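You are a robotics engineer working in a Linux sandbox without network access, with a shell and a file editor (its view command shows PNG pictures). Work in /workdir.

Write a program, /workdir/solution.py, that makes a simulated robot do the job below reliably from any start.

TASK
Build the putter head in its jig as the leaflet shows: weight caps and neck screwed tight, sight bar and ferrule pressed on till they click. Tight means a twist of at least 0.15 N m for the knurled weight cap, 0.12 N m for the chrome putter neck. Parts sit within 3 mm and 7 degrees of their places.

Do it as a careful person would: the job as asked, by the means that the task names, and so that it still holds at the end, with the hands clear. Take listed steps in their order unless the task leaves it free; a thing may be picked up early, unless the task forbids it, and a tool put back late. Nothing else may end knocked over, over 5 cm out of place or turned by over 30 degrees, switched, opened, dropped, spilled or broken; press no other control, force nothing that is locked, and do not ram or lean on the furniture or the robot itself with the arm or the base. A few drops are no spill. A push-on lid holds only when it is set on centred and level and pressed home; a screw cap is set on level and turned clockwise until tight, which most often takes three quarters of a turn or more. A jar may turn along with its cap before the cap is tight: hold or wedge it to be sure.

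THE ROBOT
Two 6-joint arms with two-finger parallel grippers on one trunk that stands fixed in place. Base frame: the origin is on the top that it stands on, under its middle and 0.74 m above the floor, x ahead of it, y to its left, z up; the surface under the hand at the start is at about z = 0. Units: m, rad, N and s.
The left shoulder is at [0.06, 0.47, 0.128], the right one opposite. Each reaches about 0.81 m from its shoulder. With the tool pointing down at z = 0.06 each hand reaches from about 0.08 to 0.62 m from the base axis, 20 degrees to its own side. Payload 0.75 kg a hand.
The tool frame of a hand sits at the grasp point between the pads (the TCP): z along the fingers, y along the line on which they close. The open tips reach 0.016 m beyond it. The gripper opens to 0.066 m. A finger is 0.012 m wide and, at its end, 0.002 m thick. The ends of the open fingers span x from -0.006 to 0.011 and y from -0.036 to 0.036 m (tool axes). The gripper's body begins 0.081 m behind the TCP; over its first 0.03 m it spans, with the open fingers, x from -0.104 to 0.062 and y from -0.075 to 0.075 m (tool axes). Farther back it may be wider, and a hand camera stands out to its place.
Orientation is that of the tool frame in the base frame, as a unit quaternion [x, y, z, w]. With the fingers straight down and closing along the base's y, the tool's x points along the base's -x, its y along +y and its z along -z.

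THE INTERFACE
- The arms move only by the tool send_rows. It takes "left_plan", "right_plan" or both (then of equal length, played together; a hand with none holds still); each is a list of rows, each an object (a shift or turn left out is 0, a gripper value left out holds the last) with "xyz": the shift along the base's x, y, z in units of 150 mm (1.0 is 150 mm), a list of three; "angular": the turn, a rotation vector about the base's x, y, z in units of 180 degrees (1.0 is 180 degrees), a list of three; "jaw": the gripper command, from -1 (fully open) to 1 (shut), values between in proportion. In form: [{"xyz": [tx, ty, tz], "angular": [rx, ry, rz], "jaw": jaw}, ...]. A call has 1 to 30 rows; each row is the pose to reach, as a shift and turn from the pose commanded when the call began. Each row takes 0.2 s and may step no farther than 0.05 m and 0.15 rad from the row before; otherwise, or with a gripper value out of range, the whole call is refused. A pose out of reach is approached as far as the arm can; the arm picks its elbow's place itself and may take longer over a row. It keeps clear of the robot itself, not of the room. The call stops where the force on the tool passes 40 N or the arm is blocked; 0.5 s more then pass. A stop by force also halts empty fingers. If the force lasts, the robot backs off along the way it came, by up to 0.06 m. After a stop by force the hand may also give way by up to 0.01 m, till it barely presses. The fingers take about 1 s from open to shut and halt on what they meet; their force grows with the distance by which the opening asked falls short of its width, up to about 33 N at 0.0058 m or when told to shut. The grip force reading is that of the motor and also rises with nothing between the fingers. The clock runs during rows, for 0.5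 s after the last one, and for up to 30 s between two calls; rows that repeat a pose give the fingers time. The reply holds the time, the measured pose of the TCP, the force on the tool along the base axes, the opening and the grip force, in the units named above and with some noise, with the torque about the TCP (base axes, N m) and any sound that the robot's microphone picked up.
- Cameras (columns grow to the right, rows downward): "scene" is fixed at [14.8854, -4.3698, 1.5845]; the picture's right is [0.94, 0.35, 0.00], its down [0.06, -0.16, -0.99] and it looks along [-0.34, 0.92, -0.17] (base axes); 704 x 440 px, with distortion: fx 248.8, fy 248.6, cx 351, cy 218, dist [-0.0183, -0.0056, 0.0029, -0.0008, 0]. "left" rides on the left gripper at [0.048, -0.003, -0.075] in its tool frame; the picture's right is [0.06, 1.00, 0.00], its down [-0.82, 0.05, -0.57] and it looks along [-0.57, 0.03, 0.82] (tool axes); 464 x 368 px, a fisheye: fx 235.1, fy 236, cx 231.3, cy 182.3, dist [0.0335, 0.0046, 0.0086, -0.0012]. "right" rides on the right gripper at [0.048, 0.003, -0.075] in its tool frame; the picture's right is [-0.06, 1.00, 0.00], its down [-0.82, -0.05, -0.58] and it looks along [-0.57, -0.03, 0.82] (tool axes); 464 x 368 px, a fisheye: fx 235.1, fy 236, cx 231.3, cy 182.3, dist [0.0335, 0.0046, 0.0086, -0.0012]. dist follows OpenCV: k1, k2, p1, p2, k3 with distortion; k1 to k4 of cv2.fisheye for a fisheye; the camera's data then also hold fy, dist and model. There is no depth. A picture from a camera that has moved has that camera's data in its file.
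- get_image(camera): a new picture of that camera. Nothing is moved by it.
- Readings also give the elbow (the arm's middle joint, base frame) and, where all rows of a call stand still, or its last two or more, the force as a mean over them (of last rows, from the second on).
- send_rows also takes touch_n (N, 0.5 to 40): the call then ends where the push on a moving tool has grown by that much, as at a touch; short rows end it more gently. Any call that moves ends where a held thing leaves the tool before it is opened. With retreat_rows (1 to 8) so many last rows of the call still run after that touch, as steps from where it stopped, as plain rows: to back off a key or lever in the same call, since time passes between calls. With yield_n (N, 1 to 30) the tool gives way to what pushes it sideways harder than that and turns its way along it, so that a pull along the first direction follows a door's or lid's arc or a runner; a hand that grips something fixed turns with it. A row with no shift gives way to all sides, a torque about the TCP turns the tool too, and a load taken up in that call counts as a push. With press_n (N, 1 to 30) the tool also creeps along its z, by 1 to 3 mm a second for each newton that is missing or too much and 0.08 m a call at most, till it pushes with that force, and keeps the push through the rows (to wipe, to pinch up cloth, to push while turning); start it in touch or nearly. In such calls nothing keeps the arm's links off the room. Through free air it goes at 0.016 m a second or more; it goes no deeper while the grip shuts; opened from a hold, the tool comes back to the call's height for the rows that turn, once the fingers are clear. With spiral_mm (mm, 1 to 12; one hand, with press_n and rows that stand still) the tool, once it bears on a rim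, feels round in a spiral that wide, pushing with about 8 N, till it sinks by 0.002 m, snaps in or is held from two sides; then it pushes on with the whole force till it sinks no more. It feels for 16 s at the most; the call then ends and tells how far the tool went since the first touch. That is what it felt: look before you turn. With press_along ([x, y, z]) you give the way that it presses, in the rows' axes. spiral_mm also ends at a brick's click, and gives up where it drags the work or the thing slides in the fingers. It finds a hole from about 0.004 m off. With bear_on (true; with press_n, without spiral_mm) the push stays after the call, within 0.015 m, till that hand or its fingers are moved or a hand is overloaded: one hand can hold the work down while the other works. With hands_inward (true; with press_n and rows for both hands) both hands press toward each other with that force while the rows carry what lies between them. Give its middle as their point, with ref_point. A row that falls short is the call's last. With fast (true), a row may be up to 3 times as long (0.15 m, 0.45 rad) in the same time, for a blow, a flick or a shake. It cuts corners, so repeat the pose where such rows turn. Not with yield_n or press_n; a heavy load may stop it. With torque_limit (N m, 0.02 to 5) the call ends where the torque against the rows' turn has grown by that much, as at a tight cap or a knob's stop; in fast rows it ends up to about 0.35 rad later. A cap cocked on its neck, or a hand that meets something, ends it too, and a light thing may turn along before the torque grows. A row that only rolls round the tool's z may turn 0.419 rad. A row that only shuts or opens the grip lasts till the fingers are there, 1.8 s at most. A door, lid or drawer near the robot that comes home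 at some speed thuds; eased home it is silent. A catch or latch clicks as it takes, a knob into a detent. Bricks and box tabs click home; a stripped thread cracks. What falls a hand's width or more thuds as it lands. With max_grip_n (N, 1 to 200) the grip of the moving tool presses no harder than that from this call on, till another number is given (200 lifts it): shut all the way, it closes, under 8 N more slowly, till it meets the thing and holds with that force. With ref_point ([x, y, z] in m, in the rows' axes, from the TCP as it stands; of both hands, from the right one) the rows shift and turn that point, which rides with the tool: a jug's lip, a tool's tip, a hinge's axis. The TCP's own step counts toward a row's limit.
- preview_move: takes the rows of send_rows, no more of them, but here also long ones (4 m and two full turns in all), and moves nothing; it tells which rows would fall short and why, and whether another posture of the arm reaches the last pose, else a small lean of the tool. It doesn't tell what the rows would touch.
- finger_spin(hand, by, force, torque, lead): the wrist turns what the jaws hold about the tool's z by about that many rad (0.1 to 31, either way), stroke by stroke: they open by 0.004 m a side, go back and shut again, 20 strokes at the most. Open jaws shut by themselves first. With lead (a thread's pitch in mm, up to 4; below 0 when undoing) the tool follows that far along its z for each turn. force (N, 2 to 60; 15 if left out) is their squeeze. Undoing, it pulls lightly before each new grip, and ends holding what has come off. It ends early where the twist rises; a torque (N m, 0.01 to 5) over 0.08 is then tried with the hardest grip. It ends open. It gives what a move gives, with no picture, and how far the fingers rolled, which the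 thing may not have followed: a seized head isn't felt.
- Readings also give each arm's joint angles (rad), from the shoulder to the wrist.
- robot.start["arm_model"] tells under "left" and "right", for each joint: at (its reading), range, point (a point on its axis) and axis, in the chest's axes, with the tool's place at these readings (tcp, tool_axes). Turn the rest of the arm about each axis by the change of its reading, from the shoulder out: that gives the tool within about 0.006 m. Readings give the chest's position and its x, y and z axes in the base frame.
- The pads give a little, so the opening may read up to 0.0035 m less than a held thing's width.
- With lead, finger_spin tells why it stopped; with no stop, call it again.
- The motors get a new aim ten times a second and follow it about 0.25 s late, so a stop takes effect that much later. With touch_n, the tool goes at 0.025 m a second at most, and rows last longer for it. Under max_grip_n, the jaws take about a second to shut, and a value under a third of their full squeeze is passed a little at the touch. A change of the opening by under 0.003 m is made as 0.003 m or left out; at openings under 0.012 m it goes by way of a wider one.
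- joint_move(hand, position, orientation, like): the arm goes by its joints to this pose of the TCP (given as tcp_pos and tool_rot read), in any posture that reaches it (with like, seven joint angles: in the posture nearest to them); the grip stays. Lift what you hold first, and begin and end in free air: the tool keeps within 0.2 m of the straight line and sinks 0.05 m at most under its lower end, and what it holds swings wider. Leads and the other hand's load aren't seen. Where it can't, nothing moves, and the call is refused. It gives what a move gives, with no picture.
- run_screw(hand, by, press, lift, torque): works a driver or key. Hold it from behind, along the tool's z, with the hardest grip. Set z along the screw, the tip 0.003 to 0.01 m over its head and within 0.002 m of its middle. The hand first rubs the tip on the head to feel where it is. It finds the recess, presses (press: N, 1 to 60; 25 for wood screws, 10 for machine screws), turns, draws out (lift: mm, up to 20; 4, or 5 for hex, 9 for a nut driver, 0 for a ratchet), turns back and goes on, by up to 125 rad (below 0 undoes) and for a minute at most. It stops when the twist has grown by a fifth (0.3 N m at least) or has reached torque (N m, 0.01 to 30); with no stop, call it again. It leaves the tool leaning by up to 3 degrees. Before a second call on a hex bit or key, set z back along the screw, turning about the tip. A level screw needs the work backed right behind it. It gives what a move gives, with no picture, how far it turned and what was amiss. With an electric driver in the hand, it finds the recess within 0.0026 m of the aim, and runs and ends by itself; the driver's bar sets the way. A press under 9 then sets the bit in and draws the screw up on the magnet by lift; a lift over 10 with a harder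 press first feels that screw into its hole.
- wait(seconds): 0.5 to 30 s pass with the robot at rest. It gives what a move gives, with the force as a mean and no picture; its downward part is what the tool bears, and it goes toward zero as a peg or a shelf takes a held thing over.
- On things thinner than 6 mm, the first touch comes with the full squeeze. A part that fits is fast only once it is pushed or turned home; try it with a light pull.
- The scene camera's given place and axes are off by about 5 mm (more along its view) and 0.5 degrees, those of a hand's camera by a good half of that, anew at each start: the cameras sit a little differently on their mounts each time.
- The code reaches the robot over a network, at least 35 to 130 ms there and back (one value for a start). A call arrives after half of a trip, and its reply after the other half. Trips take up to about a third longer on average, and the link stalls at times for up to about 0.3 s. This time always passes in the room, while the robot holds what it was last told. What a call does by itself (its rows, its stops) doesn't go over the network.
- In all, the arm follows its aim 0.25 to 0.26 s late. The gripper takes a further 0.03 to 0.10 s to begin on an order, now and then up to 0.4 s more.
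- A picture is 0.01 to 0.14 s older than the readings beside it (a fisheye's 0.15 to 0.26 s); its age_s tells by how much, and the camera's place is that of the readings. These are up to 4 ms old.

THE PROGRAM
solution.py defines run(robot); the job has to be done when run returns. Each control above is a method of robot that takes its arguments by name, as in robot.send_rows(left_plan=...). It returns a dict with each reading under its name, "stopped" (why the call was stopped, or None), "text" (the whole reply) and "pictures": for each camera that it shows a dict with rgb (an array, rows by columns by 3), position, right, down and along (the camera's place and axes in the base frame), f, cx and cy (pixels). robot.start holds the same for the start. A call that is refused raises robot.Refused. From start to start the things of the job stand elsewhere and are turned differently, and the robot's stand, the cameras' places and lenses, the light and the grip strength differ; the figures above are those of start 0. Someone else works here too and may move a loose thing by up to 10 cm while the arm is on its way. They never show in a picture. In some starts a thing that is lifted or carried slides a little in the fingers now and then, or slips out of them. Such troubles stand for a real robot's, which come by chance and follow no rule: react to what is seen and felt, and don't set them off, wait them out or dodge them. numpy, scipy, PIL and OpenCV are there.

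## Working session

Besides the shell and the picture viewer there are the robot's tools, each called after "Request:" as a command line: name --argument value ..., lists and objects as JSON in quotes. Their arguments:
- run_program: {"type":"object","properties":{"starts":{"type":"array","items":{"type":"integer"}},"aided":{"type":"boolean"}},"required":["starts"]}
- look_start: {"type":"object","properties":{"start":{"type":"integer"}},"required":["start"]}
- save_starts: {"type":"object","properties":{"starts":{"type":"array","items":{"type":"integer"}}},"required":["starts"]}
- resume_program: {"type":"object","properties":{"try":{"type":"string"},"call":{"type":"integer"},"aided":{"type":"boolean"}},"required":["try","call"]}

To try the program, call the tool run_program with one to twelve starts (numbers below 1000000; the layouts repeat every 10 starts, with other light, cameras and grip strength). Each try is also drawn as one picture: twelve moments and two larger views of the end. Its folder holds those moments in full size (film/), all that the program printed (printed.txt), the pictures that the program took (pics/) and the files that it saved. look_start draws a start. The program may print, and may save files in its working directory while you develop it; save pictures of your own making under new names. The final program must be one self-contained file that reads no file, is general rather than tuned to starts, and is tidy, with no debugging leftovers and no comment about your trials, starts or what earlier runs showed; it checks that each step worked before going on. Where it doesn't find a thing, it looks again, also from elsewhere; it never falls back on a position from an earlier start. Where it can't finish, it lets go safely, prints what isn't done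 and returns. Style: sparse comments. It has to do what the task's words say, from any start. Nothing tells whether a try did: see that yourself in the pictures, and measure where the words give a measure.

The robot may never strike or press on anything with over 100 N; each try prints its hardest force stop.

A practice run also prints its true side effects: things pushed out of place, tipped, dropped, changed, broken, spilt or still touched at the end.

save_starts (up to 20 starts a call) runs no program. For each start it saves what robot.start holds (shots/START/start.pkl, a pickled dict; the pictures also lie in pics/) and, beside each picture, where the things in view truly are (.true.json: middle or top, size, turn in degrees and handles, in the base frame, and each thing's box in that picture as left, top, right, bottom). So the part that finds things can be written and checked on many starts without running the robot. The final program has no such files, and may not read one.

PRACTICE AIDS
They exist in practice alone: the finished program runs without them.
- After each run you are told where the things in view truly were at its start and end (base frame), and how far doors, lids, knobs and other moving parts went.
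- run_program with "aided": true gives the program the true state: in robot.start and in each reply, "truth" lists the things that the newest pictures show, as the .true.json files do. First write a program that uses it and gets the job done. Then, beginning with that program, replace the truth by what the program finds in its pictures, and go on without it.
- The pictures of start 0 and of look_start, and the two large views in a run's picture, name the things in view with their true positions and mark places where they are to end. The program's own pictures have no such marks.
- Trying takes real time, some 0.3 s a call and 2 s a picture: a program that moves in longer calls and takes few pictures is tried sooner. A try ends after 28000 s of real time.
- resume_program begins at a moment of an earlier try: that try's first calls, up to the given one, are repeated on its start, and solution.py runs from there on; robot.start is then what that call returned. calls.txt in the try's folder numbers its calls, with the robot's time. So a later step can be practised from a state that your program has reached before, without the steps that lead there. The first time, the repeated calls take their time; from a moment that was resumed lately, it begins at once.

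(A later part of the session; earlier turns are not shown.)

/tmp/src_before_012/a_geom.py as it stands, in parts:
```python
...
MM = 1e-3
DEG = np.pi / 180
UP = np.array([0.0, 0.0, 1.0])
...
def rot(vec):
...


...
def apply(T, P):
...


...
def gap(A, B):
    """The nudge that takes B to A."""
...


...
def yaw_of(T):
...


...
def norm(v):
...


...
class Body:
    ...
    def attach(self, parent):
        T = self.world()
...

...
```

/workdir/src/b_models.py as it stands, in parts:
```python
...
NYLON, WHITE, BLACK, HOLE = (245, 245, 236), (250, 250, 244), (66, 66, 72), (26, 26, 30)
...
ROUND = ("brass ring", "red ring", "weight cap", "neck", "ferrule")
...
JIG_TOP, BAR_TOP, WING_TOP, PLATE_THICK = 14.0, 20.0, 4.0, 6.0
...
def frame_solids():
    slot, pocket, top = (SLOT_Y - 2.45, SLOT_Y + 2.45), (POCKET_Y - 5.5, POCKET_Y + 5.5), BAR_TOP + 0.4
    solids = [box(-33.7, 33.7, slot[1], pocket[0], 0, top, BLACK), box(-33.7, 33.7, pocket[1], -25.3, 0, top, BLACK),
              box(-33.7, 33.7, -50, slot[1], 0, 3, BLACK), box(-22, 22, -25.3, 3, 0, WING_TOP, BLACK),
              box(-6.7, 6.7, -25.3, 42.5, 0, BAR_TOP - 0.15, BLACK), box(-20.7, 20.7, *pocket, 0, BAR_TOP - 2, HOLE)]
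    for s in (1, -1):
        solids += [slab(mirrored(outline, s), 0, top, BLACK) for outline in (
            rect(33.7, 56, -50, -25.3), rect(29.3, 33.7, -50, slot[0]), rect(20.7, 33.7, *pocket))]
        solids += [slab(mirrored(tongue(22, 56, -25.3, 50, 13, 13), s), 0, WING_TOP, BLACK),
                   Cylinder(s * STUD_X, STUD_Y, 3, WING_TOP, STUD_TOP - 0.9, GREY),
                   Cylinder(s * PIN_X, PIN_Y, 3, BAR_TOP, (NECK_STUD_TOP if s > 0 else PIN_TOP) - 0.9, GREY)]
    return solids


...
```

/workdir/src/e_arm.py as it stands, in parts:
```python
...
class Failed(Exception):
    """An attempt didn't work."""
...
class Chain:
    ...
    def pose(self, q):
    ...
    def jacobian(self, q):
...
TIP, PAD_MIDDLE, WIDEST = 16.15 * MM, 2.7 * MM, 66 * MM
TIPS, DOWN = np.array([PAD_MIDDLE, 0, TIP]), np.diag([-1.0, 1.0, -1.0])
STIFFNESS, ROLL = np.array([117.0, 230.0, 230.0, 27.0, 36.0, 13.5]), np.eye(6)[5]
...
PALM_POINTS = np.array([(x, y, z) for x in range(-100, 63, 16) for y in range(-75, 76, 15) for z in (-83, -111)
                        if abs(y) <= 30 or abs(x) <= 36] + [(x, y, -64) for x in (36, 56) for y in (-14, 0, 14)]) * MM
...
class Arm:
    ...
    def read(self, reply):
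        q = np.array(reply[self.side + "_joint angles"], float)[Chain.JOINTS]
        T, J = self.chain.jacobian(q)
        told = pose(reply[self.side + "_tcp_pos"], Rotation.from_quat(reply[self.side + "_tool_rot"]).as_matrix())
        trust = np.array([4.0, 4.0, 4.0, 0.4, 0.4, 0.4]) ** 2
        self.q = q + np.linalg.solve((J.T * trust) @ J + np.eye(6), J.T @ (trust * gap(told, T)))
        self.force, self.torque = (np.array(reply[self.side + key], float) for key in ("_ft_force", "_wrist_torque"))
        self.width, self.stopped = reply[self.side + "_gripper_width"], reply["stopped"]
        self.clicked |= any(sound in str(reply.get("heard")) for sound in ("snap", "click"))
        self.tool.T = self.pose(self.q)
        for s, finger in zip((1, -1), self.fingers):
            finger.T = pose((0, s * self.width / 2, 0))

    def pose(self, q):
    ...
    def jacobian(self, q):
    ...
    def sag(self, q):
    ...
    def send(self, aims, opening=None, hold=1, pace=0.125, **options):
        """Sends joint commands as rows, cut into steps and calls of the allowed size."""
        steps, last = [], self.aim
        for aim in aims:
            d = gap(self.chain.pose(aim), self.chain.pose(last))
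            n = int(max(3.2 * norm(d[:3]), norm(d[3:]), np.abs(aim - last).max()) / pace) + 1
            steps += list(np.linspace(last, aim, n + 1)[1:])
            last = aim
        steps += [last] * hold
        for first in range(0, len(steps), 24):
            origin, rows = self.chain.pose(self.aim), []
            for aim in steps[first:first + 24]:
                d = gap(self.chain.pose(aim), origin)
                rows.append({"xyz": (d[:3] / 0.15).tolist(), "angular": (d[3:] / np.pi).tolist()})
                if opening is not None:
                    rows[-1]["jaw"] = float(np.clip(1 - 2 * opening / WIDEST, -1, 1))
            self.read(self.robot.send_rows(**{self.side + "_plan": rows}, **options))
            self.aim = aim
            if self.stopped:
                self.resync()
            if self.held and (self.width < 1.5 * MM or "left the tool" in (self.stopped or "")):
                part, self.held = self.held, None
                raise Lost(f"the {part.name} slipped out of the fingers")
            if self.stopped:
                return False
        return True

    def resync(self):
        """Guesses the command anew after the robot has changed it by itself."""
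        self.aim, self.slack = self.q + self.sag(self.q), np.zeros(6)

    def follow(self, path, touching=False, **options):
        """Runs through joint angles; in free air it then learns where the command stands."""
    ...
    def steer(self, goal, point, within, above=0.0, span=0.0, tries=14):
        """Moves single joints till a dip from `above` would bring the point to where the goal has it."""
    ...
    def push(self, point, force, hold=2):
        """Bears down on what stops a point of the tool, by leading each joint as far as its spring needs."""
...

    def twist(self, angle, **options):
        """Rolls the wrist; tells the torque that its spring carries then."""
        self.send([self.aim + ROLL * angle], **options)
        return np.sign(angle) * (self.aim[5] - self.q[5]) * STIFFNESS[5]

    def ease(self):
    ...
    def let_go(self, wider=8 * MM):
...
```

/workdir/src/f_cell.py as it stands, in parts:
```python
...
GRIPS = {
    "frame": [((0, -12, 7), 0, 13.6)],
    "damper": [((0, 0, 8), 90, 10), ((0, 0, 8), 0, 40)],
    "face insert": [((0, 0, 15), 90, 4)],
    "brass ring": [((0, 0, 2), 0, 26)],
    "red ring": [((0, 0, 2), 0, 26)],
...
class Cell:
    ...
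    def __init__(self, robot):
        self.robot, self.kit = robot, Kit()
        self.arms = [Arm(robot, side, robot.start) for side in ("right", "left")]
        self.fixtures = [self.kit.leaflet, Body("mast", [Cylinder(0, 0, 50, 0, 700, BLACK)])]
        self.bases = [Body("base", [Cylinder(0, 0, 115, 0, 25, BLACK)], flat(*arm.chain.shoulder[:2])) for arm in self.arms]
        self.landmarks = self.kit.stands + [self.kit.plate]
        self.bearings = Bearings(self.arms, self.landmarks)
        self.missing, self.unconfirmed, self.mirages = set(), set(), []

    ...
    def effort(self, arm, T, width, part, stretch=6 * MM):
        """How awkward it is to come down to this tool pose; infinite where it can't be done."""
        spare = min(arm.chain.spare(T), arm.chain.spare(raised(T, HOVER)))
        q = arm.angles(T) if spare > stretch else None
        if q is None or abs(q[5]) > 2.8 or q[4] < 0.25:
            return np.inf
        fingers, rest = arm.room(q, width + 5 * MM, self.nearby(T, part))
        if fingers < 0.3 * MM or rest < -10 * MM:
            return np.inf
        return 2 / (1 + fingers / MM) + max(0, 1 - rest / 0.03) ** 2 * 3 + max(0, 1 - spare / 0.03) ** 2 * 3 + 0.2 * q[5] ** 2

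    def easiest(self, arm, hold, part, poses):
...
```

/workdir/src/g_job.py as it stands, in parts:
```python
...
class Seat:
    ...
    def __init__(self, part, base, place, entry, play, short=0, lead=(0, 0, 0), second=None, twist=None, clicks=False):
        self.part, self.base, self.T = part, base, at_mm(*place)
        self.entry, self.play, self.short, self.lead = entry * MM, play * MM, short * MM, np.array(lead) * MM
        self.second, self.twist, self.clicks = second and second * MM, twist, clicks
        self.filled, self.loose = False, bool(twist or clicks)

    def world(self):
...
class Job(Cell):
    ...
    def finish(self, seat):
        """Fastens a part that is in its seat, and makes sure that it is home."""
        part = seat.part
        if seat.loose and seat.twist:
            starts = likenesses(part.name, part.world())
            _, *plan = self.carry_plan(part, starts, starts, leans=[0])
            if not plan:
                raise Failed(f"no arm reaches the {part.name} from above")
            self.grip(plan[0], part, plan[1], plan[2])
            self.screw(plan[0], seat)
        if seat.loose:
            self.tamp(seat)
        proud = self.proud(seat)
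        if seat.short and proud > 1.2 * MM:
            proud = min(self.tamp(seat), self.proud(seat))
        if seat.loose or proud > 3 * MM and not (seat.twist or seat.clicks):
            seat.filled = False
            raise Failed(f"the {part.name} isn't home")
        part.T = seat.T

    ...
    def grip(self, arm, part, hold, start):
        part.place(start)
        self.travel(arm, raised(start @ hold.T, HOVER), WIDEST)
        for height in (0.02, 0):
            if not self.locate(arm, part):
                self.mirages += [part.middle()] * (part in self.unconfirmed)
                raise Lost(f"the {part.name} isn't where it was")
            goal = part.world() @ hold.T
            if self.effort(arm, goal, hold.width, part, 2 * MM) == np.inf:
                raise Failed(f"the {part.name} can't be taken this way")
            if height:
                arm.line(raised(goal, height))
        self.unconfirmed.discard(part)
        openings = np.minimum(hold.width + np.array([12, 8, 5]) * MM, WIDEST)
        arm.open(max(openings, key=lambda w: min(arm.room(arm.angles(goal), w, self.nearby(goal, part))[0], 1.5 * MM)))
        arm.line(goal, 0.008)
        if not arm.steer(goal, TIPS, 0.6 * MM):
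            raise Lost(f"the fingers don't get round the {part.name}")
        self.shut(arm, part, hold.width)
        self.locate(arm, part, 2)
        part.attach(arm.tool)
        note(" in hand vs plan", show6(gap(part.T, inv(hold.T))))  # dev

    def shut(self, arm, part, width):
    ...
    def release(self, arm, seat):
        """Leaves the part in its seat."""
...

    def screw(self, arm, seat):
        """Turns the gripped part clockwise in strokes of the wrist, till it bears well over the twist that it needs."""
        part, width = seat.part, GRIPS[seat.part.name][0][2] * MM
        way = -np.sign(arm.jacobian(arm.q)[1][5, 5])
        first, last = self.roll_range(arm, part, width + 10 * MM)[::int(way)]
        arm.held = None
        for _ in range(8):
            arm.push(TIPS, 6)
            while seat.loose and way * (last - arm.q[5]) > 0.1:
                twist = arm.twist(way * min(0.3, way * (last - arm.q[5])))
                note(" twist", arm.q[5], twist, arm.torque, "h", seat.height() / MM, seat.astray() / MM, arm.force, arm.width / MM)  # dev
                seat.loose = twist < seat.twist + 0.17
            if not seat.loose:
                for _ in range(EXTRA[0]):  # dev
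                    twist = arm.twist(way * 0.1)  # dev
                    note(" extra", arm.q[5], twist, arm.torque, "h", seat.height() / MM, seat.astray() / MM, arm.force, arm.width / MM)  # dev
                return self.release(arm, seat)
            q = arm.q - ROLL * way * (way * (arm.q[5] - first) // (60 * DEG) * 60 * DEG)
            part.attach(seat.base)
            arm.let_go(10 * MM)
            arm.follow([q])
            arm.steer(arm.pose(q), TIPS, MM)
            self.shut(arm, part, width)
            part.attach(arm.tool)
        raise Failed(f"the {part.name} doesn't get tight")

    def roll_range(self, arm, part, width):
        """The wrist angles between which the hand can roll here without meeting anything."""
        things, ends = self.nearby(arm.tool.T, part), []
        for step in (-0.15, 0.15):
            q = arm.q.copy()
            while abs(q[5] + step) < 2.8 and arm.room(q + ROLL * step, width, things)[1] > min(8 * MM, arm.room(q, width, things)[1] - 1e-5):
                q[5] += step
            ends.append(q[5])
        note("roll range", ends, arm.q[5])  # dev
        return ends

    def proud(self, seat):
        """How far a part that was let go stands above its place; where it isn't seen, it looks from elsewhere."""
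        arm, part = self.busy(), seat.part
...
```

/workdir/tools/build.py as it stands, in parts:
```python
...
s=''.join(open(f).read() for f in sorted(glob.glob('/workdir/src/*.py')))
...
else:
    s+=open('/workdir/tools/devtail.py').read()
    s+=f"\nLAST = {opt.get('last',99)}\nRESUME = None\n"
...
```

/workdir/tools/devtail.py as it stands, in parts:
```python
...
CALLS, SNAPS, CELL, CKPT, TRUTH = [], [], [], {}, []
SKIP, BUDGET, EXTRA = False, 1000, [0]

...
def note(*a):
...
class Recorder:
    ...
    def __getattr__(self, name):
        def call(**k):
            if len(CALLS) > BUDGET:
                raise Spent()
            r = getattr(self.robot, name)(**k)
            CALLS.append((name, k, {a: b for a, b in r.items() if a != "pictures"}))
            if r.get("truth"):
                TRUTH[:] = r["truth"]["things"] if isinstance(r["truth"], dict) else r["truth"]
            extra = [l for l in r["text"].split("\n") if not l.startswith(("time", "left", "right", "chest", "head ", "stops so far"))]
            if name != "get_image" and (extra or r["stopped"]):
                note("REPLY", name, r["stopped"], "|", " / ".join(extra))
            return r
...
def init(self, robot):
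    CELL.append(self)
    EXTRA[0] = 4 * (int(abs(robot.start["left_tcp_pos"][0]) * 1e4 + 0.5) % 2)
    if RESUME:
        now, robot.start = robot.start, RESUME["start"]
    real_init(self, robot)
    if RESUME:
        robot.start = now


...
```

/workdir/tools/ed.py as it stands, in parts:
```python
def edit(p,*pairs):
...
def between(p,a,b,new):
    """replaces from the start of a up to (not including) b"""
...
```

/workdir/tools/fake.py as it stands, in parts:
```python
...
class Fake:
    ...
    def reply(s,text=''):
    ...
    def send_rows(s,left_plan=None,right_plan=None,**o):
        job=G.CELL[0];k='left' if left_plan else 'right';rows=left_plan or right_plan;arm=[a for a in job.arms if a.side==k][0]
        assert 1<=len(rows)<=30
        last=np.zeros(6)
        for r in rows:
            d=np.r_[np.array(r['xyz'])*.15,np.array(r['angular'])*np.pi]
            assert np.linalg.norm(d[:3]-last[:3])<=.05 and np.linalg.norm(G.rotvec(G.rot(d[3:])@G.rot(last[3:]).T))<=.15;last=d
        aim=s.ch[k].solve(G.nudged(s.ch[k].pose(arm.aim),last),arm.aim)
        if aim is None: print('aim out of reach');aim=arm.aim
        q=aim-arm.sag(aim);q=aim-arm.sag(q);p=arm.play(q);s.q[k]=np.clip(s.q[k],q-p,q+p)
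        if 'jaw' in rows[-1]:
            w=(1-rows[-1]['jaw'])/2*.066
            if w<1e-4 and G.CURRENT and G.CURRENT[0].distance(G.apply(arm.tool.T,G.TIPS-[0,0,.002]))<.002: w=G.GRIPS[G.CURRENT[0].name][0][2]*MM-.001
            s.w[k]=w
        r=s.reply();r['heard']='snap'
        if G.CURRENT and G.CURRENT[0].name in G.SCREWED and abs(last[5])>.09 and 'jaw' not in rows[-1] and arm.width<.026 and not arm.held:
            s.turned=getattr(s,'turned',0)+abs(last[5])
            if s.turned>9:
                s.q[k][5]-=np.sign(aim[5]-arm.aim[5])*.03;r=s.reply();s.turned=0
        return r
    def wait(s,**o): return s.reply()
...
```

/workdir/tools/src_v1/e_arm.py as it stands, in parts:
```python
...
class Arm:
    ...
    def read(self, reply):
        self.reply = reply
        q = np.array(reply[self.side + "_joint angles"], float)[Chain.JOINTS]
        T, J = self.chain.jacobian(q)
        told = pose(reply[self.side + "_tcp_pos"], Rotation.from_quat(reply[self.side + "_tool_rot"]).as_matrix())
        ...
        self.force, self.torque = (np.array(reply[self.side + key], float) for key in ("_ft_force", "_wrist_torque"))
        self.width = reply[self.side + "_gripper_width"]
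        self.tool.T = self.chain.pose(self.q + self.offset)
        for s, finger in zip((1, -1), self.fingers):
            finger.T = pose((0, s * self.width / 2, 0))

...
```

```bash
cd /workdir && python3 - <<'E'
import sys;sys.path.insert(0,'/workdir/tools')
from ed import *
edit('src/b_models.py',('*pocket, 0, BAR_TOP - 2, HOLE)','*pocket, 0, BAR_TOP - 5, HOLE)'))
edit('src/e_arm.py',
 ('''        self.width, self.stopped = reply[self.side + "_gripper_width"], reply["stopped"]
''','''        self.width = reply[self.side + "_gripper_width"]
        self.stopped = reply["stopped"] or ("out of reach" if "hand out of reach" in reply["text"] else "")
'''),
 ('in (self.stopped or ""))','in self.stopped)'),
 ('''        """Guesses the command anew after the robot has changed it by itself."""
        self.aim, self.slack = self.q + self.sag(self.q), np.zeros(6)
''','''        """Reckons the command anew from the motors' load, after the robot has changed it by itself."""
        load = self.chain.jacobian(self.q)[1].T @ np.r_[self.force, self.torque]
        self.aim, self.slack = self.q + self.sag(self.q) - load / STIFFNESS, np.zeros(6)
'''),
 ('''    def twist(self, angle, **options):
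        """Rolls the wrist; tells the torque that its spring carries then."""
        self.send([self.aim + ROLL * angle], **options)
        return np.sign(angle) * (self.aim[5] - self.q[5]) * STIFFNESS[5]
''','''    def twist(self, angle):
        """Rolls the wrist; tells the torque that then acts against a clockwise turn."""
        if not self.send([self.aim + ROLL * angle]):
            raise Failed(f"the {self.side} arm was stopped")
        return self.torque[2]
'''))
between('src/g_job.py','    def screw(self, arm, seat):','    def roll_range(','''    def screw(self, arm, seat):
        """Turns the gripped part clockwise in strokes of the wrist, till it bears more than the twist that it needs."""
        part, width = seat.part, GRIPS[seat.part.name][0][2] * MM
        way = -np.sign(arm.jacobian(arm.q)[1][5, 5])
        first, last = self.roll_range(arm, part, width + 10 * MM)[::int(way)]
        arm.held, part.parent, part.T = None, seat.base, seat.T
        for _ in range(20):
            self.stroke(arm, seat, way, last)
            if not seat.loose:
                return self.release(arm, seat)
            arm.let_go(10 * MM)
            arm.follow([arm.q - ROLL * way * (way * (arm.q[5] - first) // (60 * DEG) * 60 * DEG)])
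            upright = rot(UP * yaw_of(arm.tool.T @ pose(R=DOWN))) @ DOWN
            arm.steer(pose(seat.world()[:3, 3] + UP * (TIP + 4.5 * MM), upright), TIPS, 0.8 * MM)
            self.shut(arm, part, width)
        raise Failed(f"the {part.name} doesn't get tight")

    def stroke(self, arm, seat, way, last):
        """Turns as far as one grip allows. The twist is what the torque reads above its level in easy turning."""
        arm.push(TIPS, 5)
        wanted, twist, strained = seat.twist + max(0.0, 0.06 - 0.02 * seat.slipped), 0.0, []
        while way * (last - arm.q[5]) > 0.1:
            reading = arm.twist(way * min(0.1 if twist > 0.1 else 0.3, way * (last - arm.q[5])))
            twist = reading - np.median(seat.easy)
            note(" twist", arm.q[5], twist, arm.torque, "h", (arm.tool.T[2, 3] - TIP - seat.world()[2, 3]) / MM, norm((arm.tool.T - seat.world())[:2, 3]) / MM, arm.force, arm.width / MM)  # dev
            if twist > wanted and np.mean([reading, arm.twist(0), arm.twist(0)]) - np.median(seat.easy) > wanted:
                note("TIGHT", twist, np.median(seat.easy), len(seat.easy), arm.torque, seat.slipped)  # dev
                seat.loose = False
                return
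            if twist < 0.1 and not strained:
                seat.easy.append(reading)
                continue
            strained.append(arm.tool.T[:2, 3])
            if len(strained) > 12 or norm(strained[-1] - strained[0]) > 2 * MM:
                seat.slipped += 1
                return
            strained = strained if twist > 0.06 else []

''')
edit('src/g_job.py',('''        self.filled, self.loose = False, bool(twist or clicks)
''','''        self.filled, self.loose, self.easy, self.slipped = False, False, [0.11] * 3, 0
'''),
 ('''        if seat.loose or proud > 3 * MM and not (seat.twist or seat.clicks):
''','''        if seat.loose or proud > 3 * MM and part.name not in ROUND and not seat.clicks:
'''),
 ('''            if self.effort(arm, goal, hold.width, part, 2 * MM) == np.inf:
                raise Failed(f"the {part.name} can't be taken this way")
''','''            self.tried += [goal] * (height == 0)
            if self.effort(arm, goal, hold.width, part, 2 * MM) == np.inf:
                raise Failed(f"the {part.name} can't be taken this way")
'''),
 ('''        part.attach(arm.tool)
        note(" in hand''','''        part.attach(arm.tool)
        self.tried.pop()
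        note(" in hand'''))
edit('src/f_cell.py',
 ('self.missing, self.unconfirmed, self.mirages = set(), set(), []','self.missing, self.unconfirmed, self.mirages, self.tried = set(), set(), [], []'),
 ('''        if fingers < 0.3 * MM or rest < -10 * MM:
            return np.inf
        return 2 / (1 + fingers / MM) + max(0, 1 - rest / 0.03) ** 2 * 3 + max(0, 1 - spare / 0.03) ** 2 * 3 + 0.2 * q[5] ** 2
''','''        own = norm((apply(T, PALM_POINTS) - arm.chain.shoulder)[:, :2]).min() - 0.083
        if fingers < 0.3 * MM or rest < -10 * MM or own < 0:
            return np.inf
        failures = sum(norm(gap(T, old) * [1, 1, 1, 0.03, 0.03, 0.03]) < 0.006 for old in self.tried)
        tight = sum(3 * max(0, 1 - d / 0.03) ** 2 for d in (rest, spare, 2 * own))
        return 2 / (1 + fingers / MM) + tight + 0.2 * q[5] ** 2 + 2 * failures
'''))
edit('tools/devtail.py',('''    EXTRA[0] = 4 * (int(abs(robot.start["left_tcp_pos"][0]) * 1e4 + 0.5) % 2)
''',''),('SKIP, BUDGET, EXTRA = False, 1000, [0]','SKIP, BUDGET = False, 1500'),
 ('''if not l.startswith(("time", "left", "right", "chest", "head ", "stops so far"))]''','''if not l.startswith(("time", "left", "right", "chest", "head ", "stops so far")) or "out of reach" in l]'''))
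edit('tools/fake.py',("""            if s.turned>9:
                s.q[k][5]-=np.sign(aim[5]-arm.aim[5])*.03;r=s.reply();s.turned=0
""","""        if getattr(s,'turned',0)>7: r[k+'_wrist_torque']=np.array([0,0,.4])
        if arm.held: s.turned=0
"""))
E
python3 tools/build.py dev && time python3 tools/fake.py 4 10 && grep -E "TROUBLE|FAILED|plan |roll range|Traceback" /tmp/fake/notes.txt | grep -v "in hand"| cut -c1-160 | tail -50
```

```text
1959 lines
frame:24 dampe:25 face :26 brass:26 brass:24 red r:24 red r:24 weigh:58 weigh:58 crown:49 sight:25 neck:44 ferru:24 calls 436 pics 96 cpu 74
Not finished: the sight bar is nowhere to be seen. Not fitted: sight bar, neck, ferrule.
frame:24 dampe:27 face :26 brass:26 brass:23 red r:23 red r:24 weigh:71 weigh:73 crown:27 sight:FAILED calls 530 pics 142 cpu 207
#4 plan frame right lean 12 cost 3.83 True (293.9 70.5 24.4 y1.1 t12.0) (275.7 -121.0 38.4 y0.3 t12.0)
#28 plan damper right lean 0 cost 1.74 True (311.2 -310.3 32.2 y92.3 t0.0) (253.8 -118.4 51.2 y90.3 t0.0)
#53 plan face insert left lean 20 cost 3.90 True (123.3 231.2 40.8 y-89.0 t20.0) (242.7 -118.1 53.8 y-89.7 t20.0)
#79 plan brass ring right lean 0 cost 1.36 True (194.8 -341.1 26.2 y32.3 t0.0) (323.0 -158.2 36.1 y30.3 t0.0)
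#105 plan brass ring right lean 0 cost 1.68 True (191.3 -280.2 26.2 y62.3 t0.0) (321.6 -79.4 36.2 y60.2 t0.0)
#129 plan red ring right lean -12 cost 2.98 True (203.3 -462.2 26.3 y2.3 t12.0) (323.5 -154.5 44.3 y60.2 t12.0)
#153 plan red ring right lean 0 cost 1.57 True (197.1 -401.1 26.2 y32.3 t0.0) (321.6 -79.5 44.1 y60.1 t0.0)
#177 plan weight cap right lean 0 cost 1.02 True (249.9 -280.2 27.2 y32.3 t0.0) (320.4 -159.8 53.1 y60.1 t0.0)
#196 roll range [-2.73, 2.67] -0.18
#235 plan weight cap right lean 0 cost 1.01 True (252.3 -340.2 27.2 y32.3 t0.0) (320.2 -81.8 53.1 y60.1 t0.0)
#254 roll range [-2.77, 2.78] -0.07
#293 plan crown plate left lean 0 cost 6.08 False (194.5 229.5 33.5 y-179.0 t0.0) (200.0 66.3 17.1 y-89.9 t0.0)
#313 plan crown plate right lean 0 cost 1.21 True (200.0 71.6 17.1 y90.1 t0.0) (280.8 -120.8 51.1 y0.2 t0.0)
#342 plan sight bar right lean 0 cost 1.46 True (315.4 -414.9 29.2 y92.3 t0.0) (301.8 -120.8 61.1 y0.2 t0.0)
#367 plan neck right lean 0 cost 1.02 True (254.7 -400.1 27.2 y2.3 t0.0) (254.2 -165.9 59.1 y60.2 t0.0)
#386 roll range [-2.75, 2.65] -0.05
#411 plan ferrule right lean 0 cost 0.67 True (259.8 -459.9 29.2 y2.3 t0.0) (255.6 -163.5 103.4 y60.1 t0.0)
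#3 plan frame right lean 0 cost 2.51 True (396.4 -297.9 23.1 y11.7 t0.0) (394.9 -118.1 37.1 y-0.1 t0.0)
#27 plan damper left lean 42 cost 7.99 True (365.8 97.6 33.2 y64.6 t42.0) (414.9 -109.3 52.2 y-90.0 t42.0)
#54 plan face insert right lean 0 cost 4.04 True (393.1 -508.7 39.1 y65.2 t0.0) (426.2 -115.4 52.1 y90.0 t0.0)
#80 plan brass ring left lean 20 cost 4.78 True (485.7 76.3 27.8 y4.6 t20.0) (346.7 -76.5 37.8 y-60.0 t20.0)
#106 plan brass ring left lean 35 cost 7.63 True (459.0 28.2 27.6 y-55.4 t35.0) (344.7 -151.0 37.6 y-60.0 t35.0)
#129 plan red ring left lean 20 cost 4.05 True (538.5 187.5 27.8 y-55.4 t20.0) (346.7 -76.5 45.8 y-59.9 t20.0)
#152 plan red ring left lean -35 cost 6.98 True (519.4 141.2 24.5 y64.6 t35.0) (348.3 -145.6 42.5 y90.1 t35.0)
#176 plan weight cap left lean 20 cost 3.88 True (406.0 49.5 28.8 y-25.4 t20.0) (346.6 -76.4 54.8 y-59.9 t20.0)
#208 roll range [-2.67, 2.73] -0.12
#247 plan weight cap left lean 35 cost 6.17 True (428.1 105.4 28.6 y-25.4 t35.0) (344.7 -150.9 54.6 y-59.9 t35.0)
#281 roll range [-2.78, 2.77] -0.23
#320 plan crown plate right lean 0 cost 2.11 True (327.4 -481.2 33.4 y-24.8 t0.0) (393.0 -117.8 51.1 y0.2 t0.0)
#347 plan sight bar left lean 28 cost 6.82 True (409.9 202.7 30.9 y-25.4 t28.0) (369.2 -112.7 62.9 y-89.9 t28.0)
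#355 TROUBLE sight bar Lost('the fingers missed the sight bar')
#374 TROUBLE sight bar Failed('the sight bar is nowhere to be seen')
#393 TROUBLE sight bar Failed('the sight bar is nowhere to be seen')
#412 TROUBLE sight bar Failed('the sight bar is nowhere to be seen')
#431 TROUBLE sight bar Failed('the sight bar is nowhere to be seen')
#450 TROUBLE sight bar Failed('the sight bar is nowhere to be seen')
#469 TROUBLE sight bar Failed('the sight bar is nowhere to be seen')
#488 TROUBLE sight bar Failed('the sight bar is nowhere to be seen')
#507 TROUBLE sight bar Failed('the sight bar is nowhere to be seen')
#526 TROUBLE sight bar Failed('the sight bar is nowhere to be seen')
#529 STEP FAILED sight bar the sight bar is nowhere to be seen
real	3m35.564s
user	4m37.272s
sys	0m3.727s
```

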